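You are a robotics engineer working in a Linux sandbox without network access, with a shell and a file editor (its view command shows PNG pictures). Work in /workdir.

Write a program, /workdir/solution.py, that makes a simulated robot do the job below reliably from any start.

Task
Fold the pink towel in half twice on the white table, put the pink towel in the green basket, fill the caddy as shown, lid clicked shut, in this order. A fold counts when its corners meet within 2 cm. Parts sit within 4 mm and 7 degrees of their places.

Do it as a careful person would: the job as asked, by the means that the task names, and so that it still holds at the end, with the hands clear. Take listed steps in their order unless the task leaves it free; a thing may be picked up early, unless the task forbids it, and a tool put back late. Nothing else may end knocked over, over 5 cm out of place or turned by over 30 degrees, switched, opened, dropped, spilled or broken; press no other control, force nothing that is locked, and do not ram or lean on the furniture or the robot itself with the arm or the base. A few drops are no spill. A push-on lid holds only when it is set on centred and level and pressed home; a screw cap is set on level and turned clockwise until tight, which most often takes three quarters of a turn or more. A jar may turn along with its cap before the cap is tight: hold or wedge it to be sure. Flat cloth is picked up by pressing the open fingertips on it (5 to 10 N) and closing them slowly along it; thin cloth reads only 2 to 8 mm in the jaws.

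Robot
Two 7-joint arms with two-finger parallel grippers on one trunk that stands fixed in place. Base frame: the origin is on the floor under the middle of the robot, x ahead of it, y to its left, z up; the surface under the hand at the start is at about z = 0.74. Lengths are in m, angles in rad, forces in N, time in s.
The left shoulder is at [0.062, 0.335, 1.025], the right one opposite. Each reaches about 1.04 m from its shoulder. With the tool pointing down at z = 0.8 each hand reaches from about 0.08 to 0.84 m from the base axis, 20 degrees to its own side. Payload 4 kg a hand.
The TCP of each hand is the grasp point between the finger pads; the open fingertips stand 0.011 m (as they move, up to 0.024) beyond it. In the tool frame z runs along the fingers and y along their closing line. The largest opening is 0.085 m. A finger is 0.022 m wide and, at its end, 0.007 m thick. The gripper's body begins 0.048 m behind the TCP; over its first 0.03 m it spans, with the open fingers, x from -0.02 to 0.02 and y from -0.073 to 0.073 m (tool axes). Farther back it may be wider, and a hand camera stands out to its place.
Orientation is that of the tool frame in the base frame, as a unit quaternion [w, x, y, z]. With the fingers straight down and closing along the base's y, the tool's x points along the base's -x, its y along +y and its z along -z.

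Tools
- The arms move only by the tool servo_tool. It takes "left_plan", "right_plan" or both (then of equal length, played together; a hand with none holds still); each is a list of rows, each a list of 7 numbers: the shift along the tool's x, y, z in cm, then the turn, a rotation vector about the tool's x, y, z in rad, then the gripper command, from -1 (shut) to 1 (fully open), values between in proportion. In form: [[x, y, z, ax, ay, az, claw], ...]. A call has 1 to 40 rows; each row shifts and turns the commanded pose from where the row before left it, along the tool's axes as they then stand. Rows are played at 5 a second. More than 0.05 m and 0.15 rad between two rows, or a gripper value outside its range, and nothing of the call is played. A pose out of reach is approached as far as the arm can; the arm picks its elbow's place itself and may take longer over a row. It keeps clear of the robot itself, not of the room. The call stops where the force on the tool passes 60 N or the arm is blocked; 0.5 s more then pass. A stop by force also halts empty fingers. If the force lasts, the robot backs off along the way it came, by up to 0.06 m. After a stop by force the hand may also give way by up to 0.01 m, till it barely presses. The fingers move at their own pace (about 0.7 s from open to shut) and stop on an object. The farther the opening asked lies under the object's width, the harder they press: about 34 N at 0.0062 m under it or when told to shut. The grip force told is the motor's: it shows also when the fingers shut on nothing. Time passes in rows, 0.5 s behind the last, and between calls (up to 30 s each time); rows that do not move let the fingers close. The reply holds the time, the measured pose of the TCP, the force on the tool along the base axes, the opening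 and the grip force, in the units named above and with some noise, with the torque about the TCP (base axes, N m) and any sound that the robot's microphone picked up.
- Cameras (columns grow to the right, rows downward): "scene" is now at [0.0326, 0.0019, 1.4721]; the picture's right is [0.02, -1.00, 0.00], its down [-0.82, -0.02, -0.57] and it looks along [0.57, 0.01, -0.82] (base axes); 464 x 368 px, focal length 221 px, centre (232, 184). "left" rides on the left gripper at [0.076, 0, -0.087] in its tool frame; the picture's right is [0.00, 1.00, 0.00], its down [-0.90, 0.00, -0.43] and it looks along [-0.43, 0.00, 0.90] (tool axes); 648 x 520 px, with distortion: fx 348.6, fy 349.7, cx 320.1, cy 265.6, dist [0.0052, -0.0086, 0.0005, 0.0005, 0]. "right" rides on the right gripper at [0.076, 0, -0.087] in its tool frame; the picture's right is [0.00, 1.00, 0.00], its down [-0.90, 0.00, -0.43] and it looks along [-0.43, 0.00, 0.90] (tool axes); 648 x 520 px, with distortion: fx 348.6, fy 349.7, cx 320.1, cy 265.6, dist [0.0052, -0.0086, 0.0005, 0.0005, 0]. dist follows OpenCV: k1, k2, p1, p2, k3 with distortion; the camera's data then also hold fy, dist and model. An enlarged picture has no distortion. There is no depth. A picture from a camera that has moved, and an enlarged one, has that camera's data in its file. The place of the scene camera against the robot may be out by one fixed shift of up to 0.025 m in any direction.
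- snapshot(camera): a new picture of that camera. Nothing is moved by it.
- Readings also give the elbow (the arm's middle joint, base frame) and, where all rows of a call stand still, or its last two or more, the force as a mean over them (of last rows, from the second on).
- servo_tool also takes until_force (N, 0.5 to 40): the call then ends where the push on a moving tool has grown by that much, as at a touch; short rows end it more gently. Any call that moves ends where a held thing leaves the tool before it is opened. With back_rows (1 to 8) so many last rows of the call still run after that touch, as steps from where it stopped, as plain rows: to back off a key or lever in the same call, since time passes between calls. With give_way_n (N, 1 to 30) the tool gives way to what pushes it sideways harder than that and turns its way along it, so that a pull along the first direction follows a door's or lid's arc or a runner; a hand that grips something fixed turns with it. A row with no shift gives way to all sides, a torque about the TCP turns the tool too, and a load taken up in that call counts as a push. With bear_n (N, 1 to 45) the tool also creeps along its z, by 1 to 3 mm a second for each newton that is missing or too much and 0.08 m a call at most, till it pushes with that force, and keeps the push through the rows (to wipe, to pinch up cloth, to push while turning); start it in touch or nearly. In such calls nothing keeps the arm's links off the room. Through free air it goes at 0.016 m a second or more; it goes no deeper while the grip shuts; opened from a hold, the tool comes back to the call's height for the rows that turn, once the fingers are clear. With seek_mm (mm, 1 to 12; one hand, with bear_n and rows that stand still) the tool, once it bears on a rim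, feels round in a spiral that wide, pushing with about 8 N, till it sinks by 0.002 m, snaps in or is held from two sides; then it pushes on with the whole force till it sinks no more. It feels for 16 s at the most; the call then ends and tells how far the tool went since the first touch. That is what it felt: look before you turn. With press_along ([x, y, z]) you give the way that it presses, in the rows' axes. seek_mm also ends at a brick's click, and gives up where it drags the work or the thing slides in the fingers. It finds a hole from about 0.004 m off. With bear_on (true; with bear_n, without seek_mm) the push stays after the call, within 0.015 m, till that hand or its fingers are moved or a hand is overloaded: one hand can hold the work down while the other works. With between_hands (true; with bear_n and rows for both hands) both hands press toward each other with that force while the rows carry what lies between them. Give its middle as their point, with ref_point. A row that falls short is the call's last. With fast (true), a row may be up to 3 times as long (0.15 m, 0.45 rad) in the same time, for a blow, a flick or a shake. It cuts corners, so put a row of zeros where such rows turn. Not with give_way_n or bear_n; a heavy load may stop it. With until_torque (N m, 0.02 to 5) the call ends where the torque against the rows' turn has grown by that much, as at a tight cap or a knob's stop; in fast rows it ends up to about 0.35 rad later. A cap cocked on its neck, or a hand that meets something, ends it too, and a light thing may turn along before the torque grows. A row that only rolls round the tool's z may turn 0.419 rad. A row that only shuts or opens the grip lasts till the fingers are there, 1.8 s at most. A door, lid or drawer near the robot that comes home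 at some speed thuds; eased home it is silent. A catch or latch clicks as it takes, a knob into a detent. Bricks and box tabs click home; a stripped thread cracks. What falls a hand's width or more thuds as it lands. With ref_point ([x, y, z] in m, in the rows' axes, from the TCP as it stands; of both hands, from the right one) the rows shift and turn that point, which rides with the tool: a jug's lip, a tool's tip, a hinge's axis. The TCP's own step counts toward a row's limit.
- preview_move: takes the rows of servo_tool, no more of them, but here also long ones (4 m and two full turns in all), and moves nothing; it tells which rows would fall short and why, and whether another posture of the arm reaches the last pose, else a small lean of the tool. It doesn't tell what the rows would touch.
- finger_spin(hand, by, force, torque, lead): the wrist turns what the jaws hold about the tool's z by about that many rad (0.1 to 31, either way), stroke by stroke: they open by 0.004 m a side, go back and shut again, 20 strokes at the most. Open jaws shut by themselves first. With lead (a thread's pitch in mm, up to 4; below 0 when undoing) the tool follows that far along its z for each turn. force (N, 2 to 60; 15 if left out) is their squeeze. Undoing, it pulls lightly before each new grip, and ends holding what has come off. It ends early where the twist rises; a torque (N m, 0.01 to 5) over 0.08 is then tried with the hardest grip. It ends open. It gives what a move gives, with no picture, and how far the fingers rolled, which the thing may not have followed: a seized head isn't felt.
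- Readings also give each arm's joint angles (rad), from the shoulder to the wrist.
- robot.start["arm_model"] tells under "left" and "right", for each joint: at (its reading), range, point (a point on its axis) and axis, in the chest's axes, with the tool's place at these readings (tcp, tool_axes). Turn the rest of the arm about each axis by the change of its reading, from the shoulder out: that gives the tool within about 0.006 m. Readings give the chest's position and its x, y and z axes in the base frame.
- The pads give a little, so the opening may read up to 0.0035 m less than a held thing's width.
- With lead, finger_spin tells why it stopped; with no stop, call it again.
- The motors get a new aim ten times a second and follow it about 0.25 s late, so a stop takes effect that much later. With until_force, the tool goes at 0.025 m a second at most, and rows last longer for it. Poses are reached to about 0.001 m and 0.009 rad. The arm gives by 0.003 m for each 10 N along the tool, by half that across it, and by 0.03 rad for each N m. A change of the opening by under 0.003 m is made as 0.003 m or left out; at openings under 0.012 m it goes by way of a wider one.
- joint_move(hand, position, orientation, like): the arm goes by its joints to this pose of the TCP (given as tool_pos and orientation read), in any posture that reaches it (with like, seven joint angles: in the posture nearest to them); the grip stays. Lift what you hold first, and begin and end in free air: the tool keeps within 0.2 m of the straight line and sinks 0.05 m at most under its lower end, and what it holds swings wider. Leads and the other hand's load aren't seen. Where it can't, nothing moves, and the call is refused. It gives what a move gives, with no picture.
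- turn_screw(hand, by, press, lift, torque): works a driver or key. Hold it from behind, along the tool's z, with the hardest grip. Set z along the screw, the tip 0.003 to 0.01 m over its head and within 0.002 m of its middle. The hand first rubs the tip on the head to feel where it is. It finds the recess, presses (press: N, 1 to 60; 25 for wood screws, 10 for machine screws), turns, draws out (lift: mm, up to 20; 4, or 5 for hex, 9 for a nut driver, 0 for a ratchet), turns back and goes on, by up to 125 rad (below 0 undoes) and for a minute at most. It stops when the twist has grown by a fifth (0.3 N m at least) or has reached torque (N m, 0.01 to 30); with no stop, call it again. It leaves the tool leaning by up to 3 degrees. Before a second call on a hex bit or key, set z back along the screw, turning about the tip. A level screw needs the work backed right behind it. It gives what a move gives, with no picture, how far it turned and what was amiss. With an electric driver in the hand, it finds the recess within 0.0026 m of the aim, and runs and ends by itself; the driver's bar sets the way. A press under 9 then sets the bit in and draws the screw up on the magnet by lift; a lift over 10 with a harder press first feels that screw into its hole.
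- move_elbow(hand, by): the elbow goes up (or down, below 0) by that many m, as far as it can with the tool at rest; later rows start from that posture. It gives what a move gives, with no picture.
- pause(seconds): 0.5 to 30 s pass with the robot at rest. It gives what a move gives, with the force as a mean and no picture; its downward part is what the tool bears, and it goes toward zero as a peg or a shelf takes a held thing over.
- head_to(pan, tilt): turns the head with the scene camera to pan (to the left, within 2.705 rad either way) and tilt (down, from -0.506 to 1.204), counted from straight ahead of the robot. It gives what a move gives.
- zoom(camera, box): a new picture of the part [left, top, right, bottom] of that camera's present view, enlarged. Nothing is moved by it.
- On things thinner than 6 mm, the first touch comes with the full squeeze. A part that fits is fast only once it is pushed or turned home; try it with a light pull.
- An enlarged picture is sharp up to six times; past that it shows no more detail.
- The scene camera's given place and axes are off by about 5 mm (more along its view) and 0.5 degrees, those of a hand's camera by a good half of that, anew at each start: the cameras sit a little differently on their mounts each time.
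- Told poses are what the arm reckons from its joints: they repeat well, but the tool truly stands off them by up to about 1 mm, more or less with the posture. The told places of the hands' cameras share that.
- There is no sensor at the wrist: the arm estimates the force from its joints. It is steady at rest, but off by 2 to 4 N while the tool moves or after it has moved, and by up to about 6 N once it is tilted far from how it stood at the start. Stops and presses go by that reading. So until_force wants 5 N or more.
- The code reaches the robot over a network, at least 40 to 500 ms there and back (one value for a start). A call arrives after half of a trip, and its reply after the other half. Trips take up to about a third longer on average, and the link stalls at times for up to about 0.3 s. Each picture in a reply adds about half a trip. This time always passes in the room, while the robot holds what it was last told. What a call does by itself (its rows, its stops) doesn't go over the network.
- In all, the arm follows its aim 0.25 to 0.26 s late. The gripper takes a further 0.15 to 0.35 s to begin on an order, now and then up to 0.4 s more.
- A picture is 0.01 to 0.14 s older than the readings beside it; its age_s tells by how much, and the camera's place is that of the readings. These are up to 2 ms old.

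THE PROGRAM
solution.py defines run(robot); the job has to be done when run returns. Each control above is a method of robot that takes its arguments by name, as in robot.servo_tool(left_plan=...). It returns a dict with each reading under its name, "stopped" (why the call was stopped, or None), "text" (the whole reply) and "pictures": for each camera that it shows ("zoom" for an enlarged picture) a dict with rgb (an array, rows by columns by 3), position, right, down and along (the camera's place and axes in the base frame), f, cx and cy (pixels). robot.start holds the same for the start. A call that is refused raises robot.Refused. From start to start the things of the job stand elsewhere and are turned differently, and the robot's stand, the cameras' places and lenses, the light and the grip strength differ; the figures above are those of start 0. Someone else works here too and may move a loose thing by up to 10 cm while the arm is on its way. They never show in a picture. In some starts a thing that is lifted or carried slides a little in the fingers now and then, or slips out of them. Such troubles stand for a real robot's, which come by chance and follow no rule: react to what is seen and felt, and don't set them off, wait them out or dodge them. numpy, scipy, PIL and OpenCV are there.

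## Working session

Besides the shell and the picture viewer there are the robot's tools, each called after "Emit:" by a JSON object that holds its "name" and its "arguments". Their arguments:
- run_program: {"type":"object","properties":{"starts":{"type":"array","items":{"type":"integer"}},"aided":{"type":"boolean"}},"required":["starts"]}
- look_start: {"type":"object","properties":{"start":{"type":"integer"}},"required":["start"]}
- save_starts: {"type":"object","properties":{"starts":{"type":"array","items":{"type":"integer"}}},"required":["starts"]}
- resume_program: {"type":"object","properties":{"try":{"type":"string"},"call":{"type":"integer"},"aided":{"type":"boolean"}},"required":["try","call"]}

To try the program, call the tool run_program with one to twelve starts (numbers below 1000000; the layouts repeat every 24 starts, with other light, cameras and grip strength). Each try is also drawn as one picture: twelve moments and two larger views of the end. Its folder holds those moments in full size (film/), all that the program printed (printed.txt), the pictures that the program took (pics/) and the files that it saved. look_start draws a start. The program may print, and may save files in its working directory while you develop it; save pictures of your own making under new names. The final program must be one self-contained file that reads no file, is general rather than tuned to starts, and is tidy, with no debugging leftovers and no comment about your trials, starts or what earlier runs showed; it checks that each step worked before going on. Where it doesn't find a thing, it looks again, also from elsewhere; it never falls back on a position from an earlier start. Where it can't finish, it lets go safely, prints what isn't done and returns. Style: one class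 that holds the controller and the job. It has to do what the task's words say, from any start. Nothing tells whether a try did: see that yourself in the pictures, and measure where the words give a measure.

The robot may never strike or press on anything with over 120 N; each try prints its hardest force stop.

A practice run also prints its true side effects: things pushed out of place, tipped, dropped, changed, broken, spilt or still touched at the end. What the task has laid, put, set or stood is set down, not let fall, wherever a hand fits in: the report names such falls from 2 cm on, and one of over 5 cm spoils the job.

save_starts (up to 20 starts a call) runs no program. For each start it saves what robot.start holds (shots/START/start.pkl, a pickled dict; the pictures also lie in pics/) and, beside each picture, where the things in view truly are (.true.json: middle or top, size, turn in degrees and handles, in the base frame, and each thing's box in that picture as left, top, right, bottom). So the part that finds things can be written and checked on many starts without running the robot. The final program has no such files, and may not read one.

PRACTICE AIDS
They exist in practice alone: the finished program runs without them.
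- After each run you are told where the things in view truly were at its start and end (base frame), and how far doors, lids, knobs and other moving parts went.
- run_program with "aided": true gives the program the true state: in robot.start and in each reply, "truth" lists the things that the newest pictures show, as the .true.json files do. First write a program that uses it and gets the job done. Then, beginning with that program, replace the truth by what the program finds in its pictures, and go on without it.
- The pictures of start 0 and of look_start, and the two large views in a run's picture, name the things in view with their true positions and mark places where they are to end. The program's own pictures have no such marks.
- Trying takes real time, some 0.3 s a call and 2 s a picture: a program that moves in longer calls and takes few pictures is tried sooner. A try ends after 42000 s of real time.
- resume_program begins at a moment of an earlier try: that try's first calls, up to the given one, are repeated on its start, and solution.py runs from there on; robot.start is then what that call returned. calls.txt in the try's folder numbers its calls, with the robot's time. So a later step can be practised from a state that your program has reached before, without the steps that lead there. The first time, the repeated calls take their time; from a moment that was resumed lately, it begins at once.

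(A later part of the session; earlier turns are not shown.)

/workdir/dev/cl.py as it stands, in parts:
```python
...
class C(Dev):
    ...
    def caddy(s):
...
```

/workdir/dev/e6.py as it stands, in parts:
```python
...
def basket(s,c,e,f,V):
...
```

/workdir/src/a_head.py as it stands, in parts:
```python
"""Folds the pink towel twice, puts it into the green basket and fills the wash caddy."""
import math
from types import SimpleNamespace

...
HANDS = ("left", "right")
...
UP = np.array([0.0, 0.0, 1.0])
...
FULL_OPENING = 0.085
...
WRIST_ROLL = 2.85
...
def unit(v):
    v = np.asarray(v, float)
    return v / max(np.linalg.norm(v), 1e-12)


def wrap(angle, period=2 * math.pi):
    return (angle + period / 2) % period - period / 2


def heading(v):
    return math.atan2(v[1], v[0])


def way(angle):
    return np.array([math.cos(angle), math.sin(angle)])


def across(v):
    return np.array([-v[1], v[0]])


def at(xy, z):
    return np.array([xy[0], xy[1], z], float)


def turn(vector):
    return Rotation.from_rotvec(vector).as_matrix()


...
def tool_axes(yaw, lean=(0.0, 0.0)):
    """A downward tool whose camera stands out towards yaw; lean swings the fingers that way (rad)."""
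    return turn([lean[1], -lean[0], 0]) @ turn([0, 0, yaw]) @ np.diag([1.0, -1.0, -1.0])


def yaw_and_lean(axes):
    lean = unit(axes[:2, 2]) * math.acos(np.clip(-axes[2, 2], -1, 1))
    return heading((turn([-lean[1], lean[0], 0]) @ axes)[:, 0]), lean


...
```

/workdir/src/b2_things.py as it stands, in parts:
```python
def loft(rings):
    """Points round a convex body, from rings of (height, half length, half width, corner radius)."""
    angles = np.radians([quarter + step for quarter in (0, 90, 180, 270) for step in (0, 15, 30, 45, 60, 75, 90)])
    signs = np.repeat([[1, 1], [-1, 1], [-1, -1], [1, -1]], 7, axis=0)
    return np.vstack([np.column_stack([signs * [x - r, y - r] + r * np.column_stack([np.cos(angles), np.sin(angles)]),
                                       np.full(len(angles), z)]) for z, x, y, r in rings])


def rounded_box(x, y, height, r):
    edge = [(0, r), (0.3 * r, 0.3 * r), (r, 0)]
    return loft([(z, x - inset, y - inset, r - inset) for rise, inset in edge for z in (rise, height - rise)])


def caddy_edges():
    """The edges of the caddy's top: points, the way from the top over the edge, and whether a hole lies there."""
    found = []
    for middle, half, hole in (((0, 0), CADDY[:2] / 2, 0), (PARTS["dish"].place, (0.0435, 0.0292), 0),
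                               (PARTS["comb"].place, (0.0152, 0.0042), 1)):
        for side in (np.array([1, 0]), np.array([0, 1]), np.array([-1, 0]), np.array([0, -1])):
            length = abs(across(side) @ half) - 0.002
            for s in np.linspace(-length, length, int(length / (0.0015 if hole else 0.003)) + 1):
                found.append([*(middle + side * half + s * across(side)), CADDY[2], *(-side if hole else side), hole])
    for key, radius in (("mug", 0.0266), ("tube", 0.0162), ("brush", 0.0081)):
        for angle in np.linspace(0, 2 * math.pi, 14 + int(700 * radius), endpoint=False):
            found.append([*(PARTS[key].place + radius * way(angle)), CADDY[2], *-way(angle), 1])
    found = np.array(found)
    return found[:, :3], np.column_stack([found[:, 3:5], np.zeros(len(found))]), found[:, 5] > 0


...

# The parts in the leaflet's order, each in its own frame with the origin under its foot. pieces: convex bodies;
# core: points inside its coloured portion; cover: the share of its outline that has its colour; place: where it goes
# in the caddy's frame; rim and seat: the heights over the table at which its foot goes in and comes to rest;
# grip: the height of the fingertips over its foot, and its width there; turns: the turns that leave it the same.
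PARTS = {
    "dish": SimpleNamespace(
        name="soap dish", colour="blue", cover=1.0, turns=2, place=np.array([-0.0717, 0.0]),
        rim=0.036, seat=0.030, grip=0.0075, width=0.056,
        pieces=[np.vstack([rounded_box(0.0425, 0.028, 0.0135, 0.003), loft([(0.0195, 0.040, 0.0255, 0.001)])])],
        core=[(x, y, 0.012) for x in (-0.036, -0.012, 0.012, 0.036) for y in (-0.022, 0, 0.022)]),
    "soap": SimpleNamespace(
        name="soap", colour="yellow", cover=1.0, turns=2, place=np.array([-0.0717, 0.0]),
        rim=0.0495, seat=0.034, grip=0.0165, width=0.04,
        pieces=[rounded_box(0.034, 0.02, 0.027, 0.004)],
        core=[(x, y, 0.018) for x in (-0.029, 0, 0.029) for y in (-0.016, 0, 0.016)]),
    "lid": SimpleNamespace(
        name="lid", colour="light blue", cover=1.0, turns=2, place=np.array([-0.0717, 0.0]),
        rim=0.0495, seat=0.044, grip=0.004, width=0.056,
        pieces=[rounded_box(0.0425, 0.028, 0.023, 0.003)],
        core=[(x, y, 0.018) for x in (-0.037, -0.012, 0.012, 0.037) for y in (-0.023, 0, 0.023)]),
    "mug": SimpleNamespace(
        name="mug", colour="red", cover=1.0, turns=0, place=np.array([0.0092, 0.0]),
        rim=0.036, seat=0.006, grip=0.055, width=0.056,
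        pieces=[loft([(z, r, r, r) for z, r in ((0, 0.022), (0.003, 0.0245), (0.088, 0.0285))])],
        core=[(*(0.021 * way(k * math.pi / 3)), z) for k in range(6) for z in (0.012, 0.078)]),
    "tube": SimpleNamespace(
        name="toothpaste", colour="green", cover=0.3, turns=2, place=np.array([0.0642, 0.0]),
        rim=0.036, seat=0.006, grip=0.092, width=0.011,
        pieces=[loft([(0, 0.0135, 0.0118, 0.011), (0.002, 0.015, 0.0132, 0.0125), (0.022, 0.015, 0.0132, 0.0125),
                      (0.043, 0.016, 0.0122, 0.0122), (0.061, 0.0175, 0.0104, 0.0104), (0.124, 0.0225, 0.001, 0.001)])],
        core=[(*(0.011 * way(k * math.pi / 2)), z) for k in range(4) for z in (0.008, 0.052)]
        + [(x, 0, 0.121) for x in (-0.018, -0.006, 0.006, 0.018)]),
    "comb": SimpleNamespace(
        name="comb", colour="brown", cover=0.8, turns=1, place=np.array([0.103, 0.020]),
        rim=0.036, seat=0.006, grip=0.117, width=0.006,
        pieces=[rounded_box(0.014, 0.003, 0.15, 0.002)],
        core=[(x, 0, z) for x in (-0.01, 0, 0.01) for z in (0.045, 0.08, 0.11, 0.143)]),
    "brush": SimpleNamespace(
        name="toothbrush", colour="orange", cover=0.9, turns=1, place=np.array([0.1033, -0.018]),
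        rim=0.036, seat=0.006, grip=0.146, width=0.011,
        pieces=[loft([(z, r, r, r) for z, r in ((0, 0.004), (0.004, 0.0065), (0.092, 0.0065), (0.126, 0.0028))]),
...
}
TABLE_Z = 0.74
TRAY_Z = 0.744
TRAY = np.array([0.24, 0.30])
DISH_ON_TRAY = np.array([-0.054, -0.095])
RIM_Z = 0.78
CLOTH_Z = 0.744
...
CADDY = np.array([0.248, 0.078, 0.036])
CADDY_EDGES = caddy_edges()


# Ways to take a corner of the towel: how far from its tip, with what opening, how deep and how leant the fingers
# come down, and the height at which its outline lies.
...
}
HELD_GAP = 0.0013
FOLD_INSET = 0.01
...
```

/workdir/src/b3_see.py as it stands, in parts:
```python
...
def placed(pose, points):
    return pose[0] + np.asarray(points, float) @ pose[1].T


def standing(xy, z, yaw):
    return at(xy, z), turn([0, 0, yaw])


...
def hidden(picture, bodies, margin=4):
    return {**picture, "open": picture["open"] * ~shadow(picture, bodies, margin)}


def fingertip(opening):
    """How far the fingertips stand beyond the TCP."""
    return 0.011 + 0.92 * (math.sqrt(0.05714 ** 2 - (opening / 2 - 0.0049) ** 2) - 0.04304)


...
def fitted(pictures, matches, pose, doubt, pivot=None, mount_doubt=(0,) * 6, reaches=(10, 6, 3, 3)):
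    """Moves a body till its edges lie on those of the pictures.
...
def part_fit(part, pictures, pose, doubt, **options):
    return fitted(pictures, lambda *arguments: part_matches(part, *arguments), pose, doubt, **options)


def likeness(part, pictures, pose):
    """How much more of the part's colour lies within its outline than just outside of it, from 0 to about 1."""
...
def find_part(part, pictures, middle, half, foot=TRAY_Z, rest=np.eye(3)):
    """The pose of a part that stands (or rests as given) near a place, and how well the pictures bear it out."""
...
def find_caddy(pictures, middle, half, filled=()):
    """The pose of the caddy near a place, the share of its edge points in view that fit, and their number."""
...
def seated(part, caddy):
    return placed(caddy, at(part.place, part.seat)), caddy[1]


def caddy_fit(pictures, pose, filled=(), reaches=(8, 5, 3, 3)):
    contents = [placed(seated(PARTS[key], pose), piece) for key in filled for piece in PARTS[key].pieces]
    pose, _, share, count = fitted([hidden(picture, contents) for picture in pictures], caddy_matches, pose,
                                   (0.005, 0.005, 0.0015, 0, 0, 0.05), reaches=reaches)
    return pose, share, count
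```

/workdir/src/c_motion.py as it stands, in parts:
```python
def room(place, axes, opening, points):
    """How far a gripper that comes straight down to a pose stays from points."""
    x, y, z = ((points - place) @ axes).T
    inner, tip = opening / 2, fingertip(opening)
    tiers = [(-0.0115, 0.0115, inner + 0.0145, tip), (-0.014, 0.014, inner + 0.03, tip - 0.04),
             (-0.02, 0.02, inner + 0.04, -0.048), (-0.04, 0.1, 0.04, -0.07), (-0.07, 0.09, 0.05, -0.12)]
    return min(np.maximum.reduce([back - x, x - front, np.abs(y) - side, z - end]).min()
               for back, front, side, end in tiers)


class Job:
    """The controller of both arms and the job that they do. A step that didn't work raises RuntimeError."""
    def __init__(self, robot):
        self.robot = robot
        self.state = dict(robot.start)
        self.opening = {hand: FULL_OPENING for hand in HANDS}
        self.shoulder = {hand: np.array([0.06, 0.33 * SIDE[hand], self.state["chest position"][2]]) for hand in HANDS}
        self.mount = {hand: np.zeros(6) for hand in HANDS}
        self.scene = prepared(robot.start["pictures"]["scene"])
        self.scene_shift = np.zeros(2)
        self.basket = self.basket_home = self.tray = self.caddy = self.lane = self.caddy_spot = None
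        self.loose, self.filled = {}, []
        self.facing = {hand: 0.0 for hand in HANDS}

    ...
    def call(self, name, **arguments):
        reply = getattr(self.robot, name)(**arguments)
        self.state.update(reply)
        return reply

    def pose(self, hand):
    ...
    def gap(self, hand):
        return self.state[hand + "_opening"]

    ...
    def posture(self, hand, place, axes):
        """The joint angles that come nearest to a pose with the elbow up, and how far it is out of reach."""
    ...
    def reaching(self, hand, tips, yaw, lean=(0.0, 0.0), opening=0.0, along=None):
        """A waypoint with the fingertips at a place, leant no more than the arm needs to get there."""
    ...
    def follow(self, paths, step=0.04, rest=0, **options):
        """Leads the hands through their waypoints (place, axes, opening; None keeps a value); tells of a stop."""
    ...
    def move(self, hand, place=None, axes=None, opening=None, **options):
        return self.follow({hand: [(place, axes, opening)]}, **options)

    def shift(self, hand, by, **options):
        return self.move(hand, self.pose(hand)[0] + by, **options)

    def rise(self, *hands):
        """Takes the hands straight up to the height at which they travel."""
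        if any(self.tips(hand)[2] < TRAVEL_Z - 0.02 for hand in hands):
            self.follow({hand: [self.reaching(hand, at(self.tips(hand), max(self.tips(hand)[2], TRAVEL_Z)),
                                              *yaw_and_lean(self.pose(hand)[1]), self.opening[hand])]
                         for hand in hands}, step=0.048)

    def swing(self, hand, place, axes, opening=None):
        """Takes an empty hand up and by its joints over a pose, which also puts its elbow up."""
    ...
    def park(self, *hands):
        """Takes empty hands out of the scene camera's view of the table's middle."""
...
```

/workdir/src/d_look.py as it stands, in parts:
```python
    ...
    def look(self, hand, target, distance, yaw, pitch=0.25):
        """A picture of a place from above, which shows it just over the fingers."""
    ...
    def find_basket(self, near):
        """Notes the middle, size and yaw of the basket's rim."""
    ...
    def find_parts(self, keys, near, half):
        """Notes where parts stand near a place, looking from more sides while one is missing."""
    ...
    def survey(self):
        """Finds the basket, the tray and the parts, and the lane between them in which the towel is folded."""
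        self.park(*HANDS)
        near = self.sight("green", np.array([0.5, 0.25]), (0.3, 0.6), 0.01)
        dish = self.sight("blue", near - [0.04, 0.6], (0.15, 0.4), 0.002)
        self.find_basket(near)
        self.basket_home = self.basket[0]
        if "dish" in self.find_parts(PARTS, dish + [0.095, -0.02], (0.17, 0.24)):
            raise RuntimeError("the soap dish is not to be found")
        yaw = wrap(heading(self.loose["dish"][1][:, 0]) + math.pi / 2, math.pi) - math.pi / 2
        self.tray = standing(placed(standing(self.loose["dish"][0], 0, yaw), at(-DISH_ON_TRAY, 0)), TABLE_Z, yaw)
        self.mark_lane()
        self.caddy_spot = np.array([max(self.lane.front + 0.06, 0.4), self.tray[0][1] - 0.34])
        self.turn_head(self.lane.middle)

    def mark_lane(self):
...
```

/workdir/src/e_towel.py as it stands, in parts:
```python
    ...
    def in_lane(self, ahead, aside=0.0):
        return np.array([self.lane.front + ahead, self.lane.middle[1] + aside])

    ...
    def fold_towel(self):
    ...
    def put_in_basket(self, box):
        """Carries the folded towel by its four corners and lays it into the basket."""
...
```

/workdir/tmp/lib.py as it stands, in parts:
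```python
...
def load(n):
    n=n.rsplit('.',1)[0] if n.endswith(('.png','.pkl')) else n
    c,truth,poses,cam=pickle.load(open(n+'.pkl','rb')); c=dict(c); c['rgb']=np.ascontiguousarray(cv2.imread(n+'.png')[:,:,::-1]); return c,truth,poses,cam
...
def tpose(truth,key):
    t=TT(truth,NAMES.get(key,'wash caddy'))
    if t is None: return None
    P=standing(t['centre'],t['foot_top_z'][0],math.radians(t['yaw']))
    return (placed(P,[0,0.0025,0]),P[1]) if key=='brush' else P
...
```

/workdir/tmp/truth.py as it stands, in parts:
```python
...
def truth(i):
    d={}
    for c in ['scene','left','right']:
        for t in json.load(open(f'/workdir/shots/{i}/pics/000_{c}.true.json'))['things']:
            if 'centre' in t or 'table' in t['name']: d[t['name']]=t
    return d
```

```bash
cd /workdir && python3 - <<'E'
import re
p='src/b2_things.py'; s=open(p).read()
a=s.index('# The parts in the leaflet'); b=s.index('TABLE_Z = ')
s=s[:a]+'''# The parts in the leaflet's order, each in its own frame with the origin under its foot. pieces: convex bodies;
# core: points inside its coloured portion; cover: the share of its outline that has its colour; turns: the turns that
# leave it the same (0: all); place: where it goes in the caddy's frame; rim and seat: the heights over the table at
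# which its foot goes in and comes to rest; grip: the height of the fingertips over its foot, and its width there;
# facing: the camera's heading against it; nestle: the side of its hole against which it is stood, if it can't stand.
PARTS = {
    "dish": SimpleNamespace(
        name="soap dish", colour="blue", cover=1.0, turns=2, place=np.array([-0.0717, 0.0]),
        rim=0.036, seat=0.030, grip=0.0085, width=0.056, facing=0.0, nestle=0,
        pieces=[np.vstack([rounded_box(0.0422, 0.0277, 0.0135, 0.003), loft([(0.0195, 0.0394, 0.0249, 0.001)])])],
        core=[(x, y, 0.012) for x in (-0.036, -0.012, 0.012, 0.036) for y in (-0.022, 0, 0.022)]),
    "soap": SimpleNamespace(
        name="soap", colour="yellow", cover=1.0, turns=2, place=np.array([-0.0717, 0.0]),
        rim=0.0495, seat=0.034, grip=0.0165, width=0.04, facing=0.0, nestle=0,
        pieces=[rounded_box(0.034, 0.02, 0.027, 0.006)],
        core=[(x, y, 0.018) for x in (-0.029, 0, 0.029) for y in (-0.016, 0, 0.016)]),
    "lid": SimpleNamespace(
        name="lid", colour="light blue", cover=1.0, turns=2, place=np.array([-0.0717, 0.0]),
        rim=0.0495, seat=0.044, grip=0.005, width=0.056, facing=0.0, nestle=0,
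        pieces=[rounded_box(0.0425, 0.028, 0.023, 0.0035)],
        core=[(x, y, 0.018) for x in (-0.037, -0.012, 0.012, 0.037) for y in (-0.023, 0, 0.023)]),
    "mug": SimpleNamespace(
        name="mug", colour="red", cover=1.0, turns=0, place=np.array([0.0092, 0.0]),
        rim=0.036, seat=0.006, grip=0.055, width=0.056, facing=0.0, nestle=0,
        pieces=[loft([(z, r, r, r) for z, r in ((0, 0.022), (0.003, 0.0245), (0.088, 0.0285))])],
        core=[(*(0.021 * way(k * math.pi / 3)), z) for k in range(6) for z in (0.012, 0.078)]),
    "tube": SimpleNamespace(
        name="toothpaste", colour="green", cover=0.3, turns=2, place=np.array([0.0642, 0.0]),
        rim=0.036, seat=0.006, grip=0.092, width=0.011, facing=0.0, nestle=0,
        pieces=[loft([(0, 0.0135, 0.0118, 0.011), (0.002, 0.015, 0.0132, 0.0125), (0.022, 0.015, 0.0132, 0.0125),
                      (0.043, 0.016, 0.0122, 0.0122), (0.061, 0.0175, 0.0104, 0.0104), (0.124, 0.0225, 0.001, 0.001)])],
        core=[(*(0.011 * way(k * math.pi / 2)), z) for k in range(4) for z in (0.008, 0.052)]
        + [(x, 0, 0.121) for x in (-0.018, -0.006, 0.006, 0.018)]),
    "comb": SimpleNamespace(
        name="comb", colour="brown", cover=0.8, turns=1, place=np.array([0.103, 0.020]),
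        rim=0.036, seat=0.006, grip=0.117, width=0.006, facing=math.pi, nestle=1,
        pieces=[rounded_box(0.014, 0.003, 0.15, 0.002)],
        core=[(x, 0, z) for x in (-0.01, 0, 0.01) for z in (0.045, 0.08, 0.11, 0.143)]),
    "brush": SimpleNamespace(
        name="toothbrush", colour="orange", cover=0.9, turns=1, place=np.array([0.1033, -0.018]),
        rim=0.036, seat=0.006, grip=0.146, width=0.011, facing=math.pi / 2, nestle=-1,
        pieces=[loft([(z, r, r, r) for z, r in ((0, 0.004), (0.004, 0.0065), (0.092, 0.0065), (0.126, 0.0028))]),
                loft([(z, 0.0028, 0.0028, 0.0028) for z in (0.126, 0.151)]),
                rounded_box(0.0054, 0.0028, 0.027, 0.002) + [0, 0, 0.151]],
        core=[(0, 0, z) for z in (0.05, 0.065, 0.08, 0.095, 0.11, 0.13, 0.145)]),
}
THINGS = {**PARTS, "caddy": SimpleNamespace(name="caddy", turns=2, grip=0.008, width=0.078, facing=0.0,
                                            pieces=[rounded_box(0.124, 0.039, 0.036, 0.001)])}
'''+s[b:]
s=s.replace('''def caddy_edges():''','''def skin(thing):
    """Points close together all round a thing."""
    return np.vstack([np.linspace(piece, np.roll(piece, -1, 0), 12).reshape(-1, 3) for piece in thing.pieces])


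def caddy_edges():''')
s=s.replace('CADDY_EDGES = caddy_edges()\n\n\n','CADDY_EDGES = caddy_edges()\n\n').rstrip()+'\n\n\n'
open(p,'w').write(s)
p='src/b3_see.py'; s=open(p).read()
s=s.replace('''def standing(xy, z, yaw):''','''def composed(pose, other):
    return placed(pose, other[0]), pose[1] @ other[1]


def inverse(pose):
    return -pose[0] @ pose[1], pose[1].T


def standing(xy, z, yaw):''')
open(p,'w').write(s.rstrip()+'\n\n\n')
for p in ('src/a_head.py','src/b1_view.py','src/b4_cloth.py'):
    s=open(p).read(); open(p,'w').write(s.rstrip()+'\n\n\n')
for p in ('src/c_motion.py','src/d_look.py','src/e_towel.py'):
    s=open(p).read(); open(p,'w').write(s.rstrip()+'\n\n')
p='src/a_head.py'; s=open(p).read(); s=s.replace('import math\n','import itertools\nimport math\n'); open(p,'w').write(s)
E
cat > src/f_parts.py <<'E'
    # ------------------------------------------------------------------ taking and moving things

    def ground(self, key, xy):
        """The height at which a thing's foot stands at a place."""
        if key in PARTS and self.caddy is not None and math.dist(seated(PARTS[key], self.caddy)[0][:2], xy[:2]) < 0.02:
            return TABLE_Z + PARTS[key].seat
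        on_tray = key in PARTS and np.all(np.abs(placed(inverse(self.tray), at(xy, 0))[:2]) < TRAY / 2)
        return TRAY_Z if on_tray else TABLE_Z

    def surroundings(self, key):
        """Points on every thing but one, by thing."""
        poses = {**self.loose, **{other: seated(PARTS[other], self.caddy) for other in self.filled}}
        return {other: placed(pose, skin(THINGS[other])) for other, pose in poses.items() if other != key}

    def seen(self, key, pictures, half):
        """A thing's pose near where it was last seen, or None if the pictures don't bear one out."""
        near = self.loose[key][0]
        if key == "caddy":
            pose, share, count = find_caddy(pictures, near, half)
            return pose if share > 0.45 and count > 70 else None
        part = PARTS[key]
        pose, belief = find_part(part, pictures, near, half, self.ground(key, near))
        if belief < 0.25:
            return None
        yaw, sway = heading(pose[1][:, 0]), 0.015 * abs(part.nestle)
        if part.nestle:
            yaw = heading((self.tray if self.ground(key, pose[0]) == TRAY_Z else self.loose[key])[1][:, 0])
        return part_fit(part, pictures, standing(pose[0], self.ground(key, pose[0]), yaw),
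                        (0.003, 0.003, 0, sway, sway, 0.1 * (part.turns == 2)), reaches=(6, 4, 3, 3))[0]

    def best_grip(self, key):
        """How the fingers have most room round a thing: its turn against them, their waypoint, the nearest neighbour."""
        thing, pose, others = THINGS[key], self.loose[key], self.surroundings(key)
        options = []
        for angle, offset, slack in itertools.product(
                thing.facing + np.linspace(0, 2 * math.pi, thing.turns or 24, endpoint=False),
                (0, 0.012, -0.012) if thing.grip < 0.02 else (0,), (0.024, 0.012)):
            yaw, tips = heading(pose[1][:, 0]) + angle, placed(pose, [offset, 0, thing.grip])
            lifted = self.reaching("right", tips + 0.06 * UP, yaw, opening=thing.width, along=way(yaw))[:2]
            grip = (tips - fingertip(thing.width) * lifted[1][:, 2], lifted[1], min(thing.width + slack, FULL_OPENING))
            space, neighbour = min([(0.01, "")] + [(room(*grip, points), other) for other, points in others.items()])
            roll = abs(self.roll("right", *lifted))
            cost = (0.2 * abs(offset) - 0.2 * slack - space + 0.01 * np.linalg.norm(lifted[1][:2, 2]) + 0.0003 * roll
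                    + max(self.posture("right", *lifted)[1], 0) + 0.2 * max(roll - WRIST_ROLL, 0))
            options.append(SimpleNamespace(cost=cost, angle=angle, grip=grip, space=space, neighbour=neighbour))
        return min(options, key=lambda option: option.cost)

    def locate(self, key):
        """Looks at a thing from the side on which the fingers will close, and from further sides if need be."""
        pose = self.loose[key]
        outward = heading(pose[0] - self.shoulder["right"])
        yaw = outward + wrap(heading(self.best_grip(key).grip[1][:, 1]) - outward, math.pi)
        for distance, angle, half in ((0.3, yaw, 0.13), (0.4, outward, 0.22), (0.4, outward + 1.2, 0.3)):
            picture = self.look("right", pose[0] + 0.5 * THINGS[key].grip * UP, distance, angle, 0.0)
            found = self.seen(key, [picture], half)
            if found is not None:
                self.loose[key] = found
                return [picture]
        raise RuntimeError(f"the {THINGS[key].name} does not stand where it can be seen")

    def close_in(self, key, aside):
        """Brings the open fingers down round a thing; gives its turn against them, or None if it isn't between them."""
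        pictures = self.locate(key)
        plan = self.best_grip(key)
        if plan.space < 0.002 and plan.neighbour in ("mug", "tube") and plan.neighbour in self.loose:
            self.set_aside(plan.neighbour)
            return None
        place, axes, opening = plan.grip
        over = max(skin(THINGS[key])[:, 2].max() - THINGS[key].grip + 0.035, 0.07) * UP
        self.swing("right", place + over, axes, opening)
        self.follow({"right": [self.within_reach(place + over, axes)]}, step=0.03, until_force=None)
        found = self.seen(key, pictures + [self.picture("right")], 0.015)
        if found is None or math.dist(found[0][:2], self.loose[key][0][:2]) > 0.015:
            return None
        if THINGS[key].turns == 0:
            found = (found[0], self.loose[key][1])
        self.loose[key] = found
        plan = self.best_grip(key)
        place, axes, opening = plan.grip
        place = place + aside * axes[:, 1]
        self.follow({"right": [self.within_reach(place + over, axes, opening), (place + over - 0.025 * UP, axes, None)]})
        self.move("right", place, step=0.005, until_force=8)
        if self.pose("right")[0][2] - place[2] < 0.007 and self.still_there(key, self.picture("right")):
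            return plan.angle
        self.shift("right", over, step=0.02)
        return None

    def still_there(self, key, picture):
        if key == "caddy":
            pose, share, _ = caddy_fit([picture], self.loose[key])
            return share > 0.3 and math.dist(pose[0], self.loose[key][0]) < 0.008
        return likeness(PARTS[key], [picture], self.loose[key]) > 0.2

    def pick(self, key):
        """Takes a thing in the right hand and lifts it; gives its pose in the tool frame."""
        thing = THINGS[key]
        for aside in (0.0, 0.0, 0.004, -0.004, 0.0, 0.0):
            angle = self.close_in(key, aside)
            if angle is None:
                continue
            self.move("right", opening=0.0, rest=1)
            place, axes = composed(inverse(self.pose("right")), self.loose[key])
            if abs(self.gap("right") - thing.width) < 0.006:
                self.shift("right", 0.06 * UP, step=0.015)
            if self.gap("right") > 0.4 * thing.width and self.pose("right")[0][2] - self.loose[key][0][2] > thing.grip + 0.04:
                pitch = math.atan2(-axes[0, 2], -axes[2, 2])
                square = turn([0, pitch, 0]) @ tool_axes(0) @ turn([0, 0, -(thing.facing if key in PARTS else angle)])
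                return (place + thing.grip * axes[:, 2]) * [1, 0, 1] - thing.grip * square[:, 2], square
            self.release(key)
        raise RuntimeError(f"the {thing.name} could not be gripped")

    def within_reach(self, place, axes, opening=None):
        """A waypoint of the right hand, leant a little if the arm doesn't reach it as it is."""
        opening = self.opening["right"] if opening is None else opening
        return self.reaching("right", place + fingertip(opening) * axes[:, 2], *yaw_and_lean(axes), opening)

    def bring(self, key, held, pose, **options):
        """Takes the held thing to a pose, or till it touches, and checks that it is still in the hand."""
        for _ in range(3):
            stop = self.follow({"right": [self.within_reach(*composed(pose, inverse(held)))]}, **options)
            if self.gap("right") < 0.4 * THINGS[key].width:
                self.loose[key] = standing(composed(self.pose("right"), held)[0], TABLE_Z, heading(pose[1][:, 0]))
                raise RuntimeError(f"the {THINGS[key].name} slipped")
            if "left the tool" not in (stop or ""):
                break

    def convey(self, key, held, goal):
        """Carries the held thing over all that stands on the way, to above a goal."""
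        start = composed(self.pose("right"), held)
        points = np.vstack([start[0], goal[0], *self.surroundings(key).values()])
        line = np.linspace(start[0], goal[0], 20)
        near = np.linalg.norm(points[:, None, :2] - line[:, :2], axis=2).min(1) < 0.1 + 0.08 * (key == "caddy")
        height = points[near, 2].max() + 0.025
        inward = 0.08 * (key == "caddy") * unit((self.shoulder["right"] - start[0]) * [1, 0, 0])
        self.bring(key, held, (at(start[0] + inward, height), start[1]), step=0.03)
        self.bring(key, held, (at(goal[0], height), goal[1]))

    def release(self, key):
        self.move("right", opening=min(THINGS[key].width + 0.016, FULL_OPENING), rest=1)
        self.shift("right", 0.07 * UP, step=0.02)

    def set_down(self, key, held, xy):
        goal = standing(xy, TABLE_Z, -math.pi / 2)
        self.convey(key, held, goal)
        self.bring(key, held, (goal[0] + 0.025 * UP, goal[1]))
        self.bring(key, held, (goal[0] - 0.005 * UP, goal[1]), step=0.003, until_force=7 + 3 * (key == "caddy"))
        self.release(key)
        self.loose[key] = goal

    def with_retries(self, key, step):
        """Picks a thing up and does a step with it, till that has worked."""
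        for _ in range(5):
            held = self.pick(key)
            try:
                return step(held)
            except RuntimeError as setback:
                print("Trying again:", setback)
                self.hands_free()
        raise RuntimeError(f"the {THINGS[key].name} is not in its place")

    def set_aside(self, key):
        """Stands a part on the free table behind the caddy's place."""
        spots = [self.caddy_spot + [0.15, aside] for aside in (0.08, -0.02)]
        others = np.vstack(list(self.surroundings(key).values()) or [[0, 0, 0]])[:, :2]
        spot = max(spots, key=lambda xy: min(np.linalg.norm(others - xy, axis=1).min(), 0.09))
        self.with_retries(key, lambda held: self.set_down(key, held, spot))

    def clear_lane(self):
        """Makes room for the towel: parts that stand in the lane go aside, and the basket back by a little."""
        for key in ("mug", "tube"):
            if key in self.loose and self.loose[key][0][1] > self.lane.middle[1] - 0.27:
                self.set_aside(key)
        self.park("right")
        lack = min(LANE_WIDTH - (self.lane.left - self.lane.right), 0.07)
        return self.slide_basket(lack) if lack > 0.005 else 0.0

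    def slide_basket(self, by):
        """Pushes the basket to the left or the right, with both fingers against its inner wall; gives how far it went."""
        middle, size, yaw = self.basket
        side = across(way(yaw)) * np.sign(by)
        wall = middle + side * (size[1] / 2 - 0.018)
        start, end = (self.reaching("left", at(place, RIM_Z - 0.012), yaw - math.pi / 2, opening=FULL_OPENING)
                      for place in (wall - 0.012 * side, wall + [0, by]))
        self.swing("left", *start)
        self.move("left", start[0] + 0.04 * UP, start[1])
        if self.move("left", *start, step=0.005, until_force=8) is None:
            self.move("left", *end, step=0.005, until_force=15)
        self.shift("left", at(-0.006 * side, 0.06), step=0.02)
        self.find_basket(middle + [0, by])
        self.mark_lane()
        return self.basket[0][1] - middle[1]

    def move_caddy(self):
        """Takes the caddy from behind the towel to the free end of the table, where it is filled."""
        self.loose["caddy"] = standing(self.in_lane(0.22, -0.03), TABLE_Z, 0.0)
        self.with_retries("caddy", lambda held: self.set_down("caddy", held, self.caddy_spot))
        self.park("right")

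    # ------------------------------------------------------------------ filling the caddy

    def measure_caddy(self):
        """Finds the caddy exactly, and how the right camera sits on its mount, from three sides."""
        self.locate("caddy")
        pose = self.loose["caddy"]
        pictures = [self.look("right", pose[0] + CADDY[2] * UP, 0.25, yaw, 0.3) for yaw in (math.pi / 2, 0, -math.pi / 2)]
        pose, mount, share, _ = fitted(pictures, caddy_matches, (at(pose[0], TABLE_Z), pose[1]),
                                       (0.005, 0.005, 0, 0, 0, 0.05), mount_doubt=(0.003,) * 3 + (0.005,) * 3)
        if share < 0.5:
            raise RuntimeError("the caddy's edges are not clear")
        self.caddy = self.loose["caddy"] = pose
        self.mount["right"] += mount

    def watch_caddy(self, picture):
        """Notes where the caddy is now; it looks all over the picture if the caddy has moved."""
        pose, share, count = caddy_fit([picture], self.caddy, self.filled)
        if share < 0.5:
            pose, share, count = max((pose, share, count), find_caddy([picture], self.caddy[0], 0.12, self.filled),
                                     key=lambda candidate: candidate[1] * candidate[2])
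        if share < 0.35 or count < 20:
            return False
        self.caddy = self.loose["caddy"] = (at(pose[0], TABLE_Z), pose[1])
        return True

    def in_hand(self, key, held):
        """The held part's pose in the tool frame as a new picture shows it, which also shows the caddy."""
        part, picture, tool = PARTS[key], self.picture("right"), self.pose("right")
        pose, _, share, _ = part_fit(part, [picture], composed(tool, held),
                                     (0, 0.0005, 0.004, 0.003, 0.012 * (part.grip > 0.05), 0.01),
                                     pivot=(tool[0], tool[1]), reaches=(14, 8, 5, 3, 3))
        self.watch_caddy(hidden(picture, [placed(pose, piece) for piece in part.pieces], 6))
        return composed(inverse(tool), pose) if share > 0.3 else held

    def over_place(self, key, height, ahead=0.0, aside=0.0):
        """The pose of a part over its place in the caddy; ahead counts towards the camera."""
        part = PARTS[key]
        return composed(self.caddy, (at(part.place + ahead * way(part.facing) + [0, aside], height),
                                     turn([-0.012 * part.nestle, 0, 0])))

    def insert(self, key, held):
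        """Sets the held part into its place; where it meets the rim, it is lifted and tried a little further on."""
        part = PARTS[key]
        self.convey(key, held, self.over_place(key, 0.07))
        for height in (0.05, 0.016):
            held = self.in_hand(key, held)
            self.bring(key, held, self.over_place(key, max(composed(self.pose("right"), held)[0][2] - TABLE_Z - 0.02, 0)))
            self.bring(key, held, self.over_place(key, part.rim + height), step=0.005 + 0.02 * (height > 0.02))
        for ahead in (0.0, 0.0, 0.002, -0.002, 0.004, -0.004, 0.006, -0.006):
            held = self.in_hand(key, held)
            self.bring(key, held, self.over_place(key, part.rim + 0.01, ahead), step=0.004)
            if part.nestle:
                self.bring(key, held, self.over_place(key, part.seat + 0.012, ahead), step=0.002, until_force=7)
            if not part.nestle or composed(self.pose("right"), held)[0][2] < TABLE_Z + part.seat + 0.016:
                if part.nestle:
                    self.bring(key, held, self.over_place(key, part.seat + 0.011, ahead, 0.0018 * part.nestle))
                self.bring(key, held, self.over_place(key, part.seat - 0.008, ahead, 0.0018 * part.nestle),
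                           step=0.002, until_force=7)
                held = self.in_hand(key, held)
                if composed(self.pose("right"), held)[0][2] < TABLE_Z + (part.rim + part.seat) / 2:
                    return self.release(key)
            self.bring(key, held, self.over_place(key, part.rim + 0.016, ahead), step=0.005)
        raise RuntimeError(f"the {part.name} does not go in")

    def press_lid(self):
        """Presses the lid home with the fingertips, till it clicks."""
        self.move("right", opening=0.02)
        place, axes, _ = self.reaching("right", self.over_place("lid", PARTS["lid"].seat + 0.029)[0],
                                       heading(self.caddy[1][:, 0]), opening=0.02)
        self.move("right", place, axes, step=0.02)
        self.move("right", place - 0.025 * UP, step=0.001, until_force=40)
        if "snap" not in self.heard:
            self.move("right", place - 0.022 * UP, step=0.001)
        self.move("right", place + 0.06 * UP, step=0.02)
        self.move("right", place + 0.06 * UP)
        if "snap" not in self.heard:
            raise RuntimeError("the lid did not click")

    def check_seat(self, key):
        """Measures how a part that was let go sits in the caddy."""
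        part, picture = PARTS[key], self.picture("right")
        self.watch_caddy(hidden(picture, [placed(seated(part, self.caddy), piece) for piece in part.pieces], 6))
        goal = seated(part, self.caddy)
        self.loose[key] = goal
        if likeness(part, [picture], goal) < 0.1:
            raise RuntimeError(f"the {part.name} does not sit in its place")

    def fill(self, key):
        def step(held):
            self.heard = ""
            self.insert(key, held)
            self.check_seat(key)
            if key == "lid":
                self.press_lid()

        if key not in self.loose and self.find_parts([key], self.tray[0][:2], 0.3):
            raise RuntimeError(f"the {PARTS[key].name} is not to be found")
        self.with_retries(key, step)
        del self.loose[key]
        self.filled.append(key)

E
cat > src/g_whole.py <<'E'
    # ------------------------------------------------------------------ the whole job

    def hands_free(self):
        """Lowers whatever a hand still holds till it rests, lets go and takes the hands up."""
        for hand in HANDS:
            if self.opening[hand] == 0 and self.gap(hand) > HELD_GAP:
                self.shift(hand, (CLOTH_Z + 0.02 - self.tips(hand)[2]) * UP, step=0.005, until_force=8)
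            if self.opening[hand] == 0:
                self.move(hand, opening=min(self.gap(hand) + 0.03, FULL_OPENING), rest=1)
        self.rise(*HANDS)

    def work(self):
        todo = ["fold the towel", "put the towel in the basket"] + [f"set in the {part.name}" for part in PARTS.values()]
        try:
            self.survey()
            slid = self.clear_lane()
            self.put_in_basket(self.fold_towel())
            del todo[:2]
            if slid > 0.03:
                self.slide_basket(-slid)
            self.park("left")
            self.measure_caddy()
            self.find_parts(PARTS, self.tray[0][:2], (0.2, 0.26))
            for key in PARTS:
                self.fill(key)
                del todo[0]
        except (RuntimeError, self.robot.Refused) as failure:
            print(f"Stopped, because {failure}. Not done: {', '.join(todo)}.")
        self.hands_free()


E
cat > src/z_run.py <<'E'
def run(robot):
    Job(robot).work()
E
python3 - <<'E'
p='/workdir/src/c_motion.py'; s=open(p).read()
s=s.replace("self.basket = self.basket_home = self.tray","self.basket = self.tray")
s=s.replace("        self.loose, self.filled = {}, []\n","        self.loose, self.filled, self.heard = {}, [], \"\"\n")
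s=s.replace("        self.state.update(reply)\n","        self.state.update(reply)\n        self.heard += str(reply.get(\"heard\", \"\"))\n")
open(p,'w').write(s)
p='/workdir/src/d_look.py'; s=open(p).read()
s=s.replace("        self.basket_home = self.basket[0]\n","")
s=s.replace("max(self.lane.front + 0.06, 0.4)","max(self.lane.front + 0.07, 0.41)")
open(p,'w').write(s)
p='/workdir/src/b2_things.py'; s=open(p).read()
s=s.replace("HELD_GAP =","LANE_WIDTH = 0.34\nHELD_GAP =")
open(p,'w').write(s)
p='/workdir/src/f_parts.py'; s=open(p).read()
s=s.replace(", step=0.03, until_force=None)",", step=0.03)")
open(p,'w').write(s)
E
cat > tmp/t10.py <<'E'
from lib import *
from truth import truth
class R: pass
for i in range(24):
    d=truth(i); r=R(); r.start=pickle.load(open(f'/workdir/shots/{i}/start.pkl','rb')); J=Job(r); T=list(d.values())
    J.loose={k:tpose(T,k) for k in PARTS if tpose(T,k) is not None}
    b=d['green basket']; J.basket=(np.array(b['centre'][:2]),np.array([.22,.25]),math.radians(b['yaw']+90))
    yaw = wrap(heading(J.loose["dish"][1][:, 0]) + math.pi / 2, math.pi) - math.pi / 2
    yaw = wrap(heading(J.loose["dish"][1][:, 0]), math.pi); yaw-=math.pi*(yaw>0)
    J.tray = standing(placed(standing(J.loose["dish"][0], 0, yaw), at(-DISH_ON_TRAY, 0)), TABLE_Z, yaw); J.mark_lane()
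    out='%2d tray err %s lane %.3f mid %.2f'%(i,((J.tray[0]-d['grey toiletries tray']['centre'])[:2]*1000).round(0),J.lane.left-J.lane.right,J.lane.middle[1])
    for k in ('mug','tube'):
        if J.loose[k][0][1]>J.lane.middle[1]-0.27:
            g=J.best_grip(k); out+=' PARK %s(%.0f %s %.2f)'%(k,g.space*1000,g.neighbour,np.linalg.norm(g.grip[1][:2,2])); del J.loose[k]
    J.loose['caddy']=tpose(T,'caddy')
    for k in ['caddy']+list(PARTS):
        if k not in J.loose: continue
        g=J.best_grip(k); off=(placed(inverse(J.loose[k]),g.grip[0]+fingertip(THINGS[k].width)*g.grip[1][:,2]))[0]; lean=np.linalg.norm(g.grip[1][:2,2])
        if g.space<0.006 or abs(off)>0.001 or lean>0.01 or g.grip[2]<min(THINGS[k].width+.02,.084): out+=' | %s %.0f %s off%.0f op%.0f lean%.2f out%.3f'%(k,g.space*1000,g.neighbour,off*1000,(g.grip[2]-THINGS[k].width)*1000,lean,max(0,J.posture('right',g.grip[0]+.06*UP,g.grip[1])[1]))
        del J.loose[k]
    print(out)
E
cd tmp && time python3 t10.py
```

```text
 0 tray err [-0.  0.] lane 0.258 mid -0.04 PARK mug(10  0.00)
 1 tray err [-1.  0.] lane 0.413 mid 0.04 | lid 7 mug off12 op12 lean0.00 out0.000 | tube -6 comb off0 op24 lean0.00 out0.000
 2 tray err [-0.  1.] lane 0.431 mid 0.11 PARK tube(10  0.00) | dish 0 lid off-12 op24 lean0.00 out0.000
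 3 tray err [-0.  0.] lane 0.380 mid 0.20 PARK mug(10  0.00) | caddy 10  off0 op7 lean0.32 out0.000 | soap 6 tube off-12 op24 lean0.00 out0.000
 4 tray err [0. 0.] lane 0.275 mid -0.01 PARK mug(10  0.00) | dish 4 lid off-12 op24 lean0.00 out0.000 | lid 10  off0 op12 lean0.00 out0.000 | tube 10  off0 op12 lean0.00 out0.000
 5 tray err [-0.  1.] lane 0.386 mid 0.08 | lid -8 mug off0 op12 lean0.00 out0.000
 6 tray err [1. 2.] lane 0.405 mid 0.09 | caddy 10  off0 op7 lean0.02 out0.000 | dish 10  off-12 op24 lean0.00 out0.000 | soap 10  off0 op12 lean0.00 out0.000 | lid 6 mug off0 op12 lean0.00 out0.000
 7 tray err [0. 1.] lane 0.384 mid 0.01 PARK mug(10  0.00)
 8 tray err [-1.  1.] lane 0.340 mid -0.04 | dish 10  off0 op12 lean0.00 out0.000 | lid -7 mug off0 op12 lean0.00 out0.000 | tube -8 brush off0 op12 lean0.00 out0.000
 9 tray err [0. 1.] lane 0.404 mid 0.03 | dish 7 lid off0 op12 lean0.00 out0.000 | tube 5 brush off0 op12 lean0.00 out0.000
10 tray err [-1.  0.] lane 0.415 mid 0.12 PARK tube(10  0.00) | caddy 10  off0 op7 lean0.05 out0.000 | dish 5 lid off-12 op24 lean0.00 out0.000 | lid 10  off12 op24 lean0.00 out0.000
11 tray err [0. 1.] lane 0.424 mid 0.06 | soap 10  off0 op12 lean0.00 out0.000 | lid 3 mug off-12 op24 lean0.00 out0.000
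12 tray err [1. 2.] lane 0.395 mid 0.03 PARK mug(10  0.00) | soap 10  off0 op12 lean0.00 out0.000
13 tray err [1. 1.] lane 0.411 mid 0.12 PARK tube(10  0.00) | caddy 10  off0 op7 lean0.48 out0.000 | lid 7 mug off0 op12 lean0.00 out0.000
14 tray err [0. 1.] lane 0.426 mid 0.12 PARK mug(10  0.00)
15 tray err [-0.  0.] lane 0.427 mid 0.04 PARK mug(10  0.00) | soap 6 tube off12 op24 lean0.00 out0.000
16 tray err [-0.  1.] lane 0.383 mid -0.00 | dish 10  off0 op12 lean0.00 out0.000 | soap 1 tube off-12 op24 lean0.00 out0.000
17 tray err [-1.  1.] lane 0.391 mid 0.31 PARK tube(10  0.00) | caddy 10  off0 op7 lean0.27 out0.000
18 tray err [0. 1.] lane 0.337 mid 0.31 PARK mug(10  0.10) | caddy 10  off0 op7 lean0.34 out0.000 | dish 10  off0 op12 lean0.00 out0.000 | soap 10  off-12 op24 lean0.00 out0.000
19 tray err [-1.  0.] lane 0.419 mid 0.09 | soap 3 tube off0 op12 lean0.00 out0.000
20 tray err [-0.  0.] lane 0.403 mid 0.05 | dish 10  off0 op12 lean0.00 out0.000 | soap 10  off0 op12 lean0.00 out0.000 | lid -0 mug off-12 op12 lean0.00 out0.000
21 tray err [1. 2.] lane 0.406 mid 0.01 PARK tube(10  0.00) | caddy 10  off0 op7 lean0.10 out0.000 | lid -0 comb off-12 op24 lean0.00 out0.000
22 tray err [-1.  1.] lane 0.403 mid -0.00 | dish 10  off0 op12 lean0.00 out0.000 | soap 10  off-12 op24 lean0.00 out0.000
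23 tray err [-1.  0.] lane 0.373 mid 0.18 PARK mug(10  0.00) | soap 10  off0 op12 lean0.00 out0.000
real	0m1.866s
user	0m1.928s
sys	0m0.093s
```

```bash
cd /workdir && python3 - <<'E'
p='src/f_parts.py'; s=open(p).read()
a=s.index('    def best_grip'); b=s.index('    def locate')
s=s[:a]+'''    def best_grip(self, key):
        """How the fingers have most room round a thing: their turn against it, their waypoint, the nearest neighbour."""
        thing, pose = THINGS[key], self.loose[key]
        others = {other: columns(points) for other, points in self.surroundings(key).items()
                  if np.linalg.norm((points - pose[0])[:, :2], axis=1).min() < 0.14}
        options = []
        for angle, offset, slack, pitch in itertools.product(
                thing.facing + np.linspace(0, 2 * math.pi, thing.turns or 16, endpoint=False),
                (0, 0.012, -0.012) if thing.turns == 2 else (0,), (0.024, 0.012),
                (0, 0.2, -0.2, 0.4, -0.4) if thing.turns == 2 else (0,)):
            yaw, tips = heading(pose[1][:, 0]) + angle, placed(pose, [offset, 0, thing.grip])
            lifted = self.reaching("right", tips + 0.06 * UP, yaw, pitch * way(yaw), thing.width, way(yaw))[:2]
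            tilt, roll = np.linalg.norm(lifted[1][:2, 2]), abs(self.roll("right", *lifted))
            grip = (tips + 0.011 * tilt * UP - fingertip(thing.width) * lifted[1][:, 2], lifted[1],
                    min(thing.width + slack, FULL_OPENING))
            space, neighbour = min([(0.01, "")] + [(room(*grip, points), other) for other, points in others.items()])
            cost = (0.3 * abs(offset) - 0.2 * slack - space + 0.025 * tilt + 0.0003 * roll
                    + max(self.posture("right", *lifted)[1], 0) + 0.2 * max(roll - WRIST_ROLL, 0))
            options.append(SimpleNamespace(cost=cost, angle=angle, grip=grip, space=space, neighbour=neighbour))
        return min(options, key=lambda option: option.cost)

'''+s[b:]
open(p,'w').write(s)
p='src/c_motion.py'; s=open(p).read()
s='''def columns(points):
    """Points, thinned out, with those that lie under them."""
    points = np.unique(np.round(points / 0.002), axis=0) * 0.002
    points = points[np.append(np.diff(points[:, :2], axis=0).any(1), True)]
    return np.vstack([points - drop * UP for drop in np.arange(0, points[:, 2].max() - TABLE_Z, 0.015)])


'''+s.replace('How far a gripper that comes straight down to a pose stays from points.','How far the gripper in a pose, with its camera and wrist, is from points.')
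open(p,'w').write(s)
E
cd tmp && time python3 t10.py | grep '|' | sed 's/out0.000//g; s/tray err[^l]*lane//'
```

```text
 1  0.413 mid 0.04 | dish 10  off0 op12 lean0.00  | lid 7 mug off12 op12 lean0.00  | tube 5 comb off12 op24 lean0.00 
 2  0.431 mid 0.11 PARK tube(10  0.00) | dish 1 lid off-12 op24 lean0.00 
 3  0.380 mid 0.20 PARK mug(10  0.00) | caddy 10  off0 op7 lean0.32  | soap 10  off0 op24 lean0.20 
 4  0.275 mid -0.01 PARK mug(10  0.00) | dish 3 lid off-12 op24 lean0.00  | lid 10 tube off0 op12 lean0.00  | tube 10  off0 op12 lean0.00  | comb 10  off0 op12 lean0.00 
 5  0.386 mid 0.08 | dish 10  off0 op12 lean0.00  | lid -8 mug off0 op12 lean0.00 
 6  0.405 mid 0.09 | caddy 10  off0 op7 lean0.02  | soap 10  off0 op12 lean0.00  | lid 6 mug off0 op12 lean0.00 
 8  0.340 mid -0.04 | dish 10  off0 op12 lean0.00  | lid -8 mug off0 op12 lean0.00  | tube 9 comb off-12 op24 lean0.20 
 9  0.404 mid 0.03 | dish 6 lid off0 op12 lean0.00  | tube 9 brush off-12 op24 lean0.00 
10  0.415 mid 0.12 PARK tube(10  0.00) | caddy 10  off0 op7 lean0.05  | dish 5 lid off-12 op24 lean0.00 
11  0.424 mid 0.06 | soap 10  off0 op12 lean0.00  | lid 3 mug off-12 op24 lean0.00 
12  0.395 mid 0.03 PARK mug(10  0.00) | soap 10  off0 op12 lean0.00 
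13  0.411 mid 0.12 PARK tube(10  0.00) | caddy 10  off0 op7 lean0.48  | dish 10  off0 op12 lean0.00  | lid 6 mug off0 op12 lean0.00  | comb 10  off0 op12 lean0.00 
14  0.426 mid 0.12 PARK mug(10  0.00) | dish 10  off0 op12 lean0.00 
15  0.427 mid 0.04 PARK mug(10  0.00) | dish 10  off0 op12 lean0.00  | soap 10 tube off0 op24 lean0.20 
16  0.383 mid -0.00 | dish 10  off0 op12 lean0.00  | soap 9 tube off-12 op24 lean0.20 
17  0.391 mid 0.31 PARK tube(10  0.00) | caddy 10  off0 op7 lean0.27  | dish 10  off0 op12 lean0.00 
18  0.337 mid 0.31 PARK mug(10  0.10) | caddy 10  off0 op7 lean0.34  | dish 10  off0 op12 lean0.00  | soap 10 tube off-12 op24 lean0.00 
19  0.419 mid 0.09 | soap 10  off-12 op24 lean0.20 
20  0.403 mid 0.05 | dish 10  off0 op12 lean0.00  | soap 10  off0 op12 lean0.00  | lid 9 mug off0 op24 lean0.39  | comb 10  off0 op12 lean0.00 
21  0.406 mid 0.01 PARK tube(10  0.00) | caddy 10  off0 op7 lean0.10  | lid -2 mug off0 op12 lean0.00 
22  0.403 mid -0.00 | dish 10  off0 op12 lean0.00 
23  0.373 mid 0.18 PARK mug(10  0.00) | dish 10  off0 op12 lean0.00  | soap 10  off0 op12 lean0.00 
real	0m3.390s
user	0m3.452s
sys	0m0.095s
```

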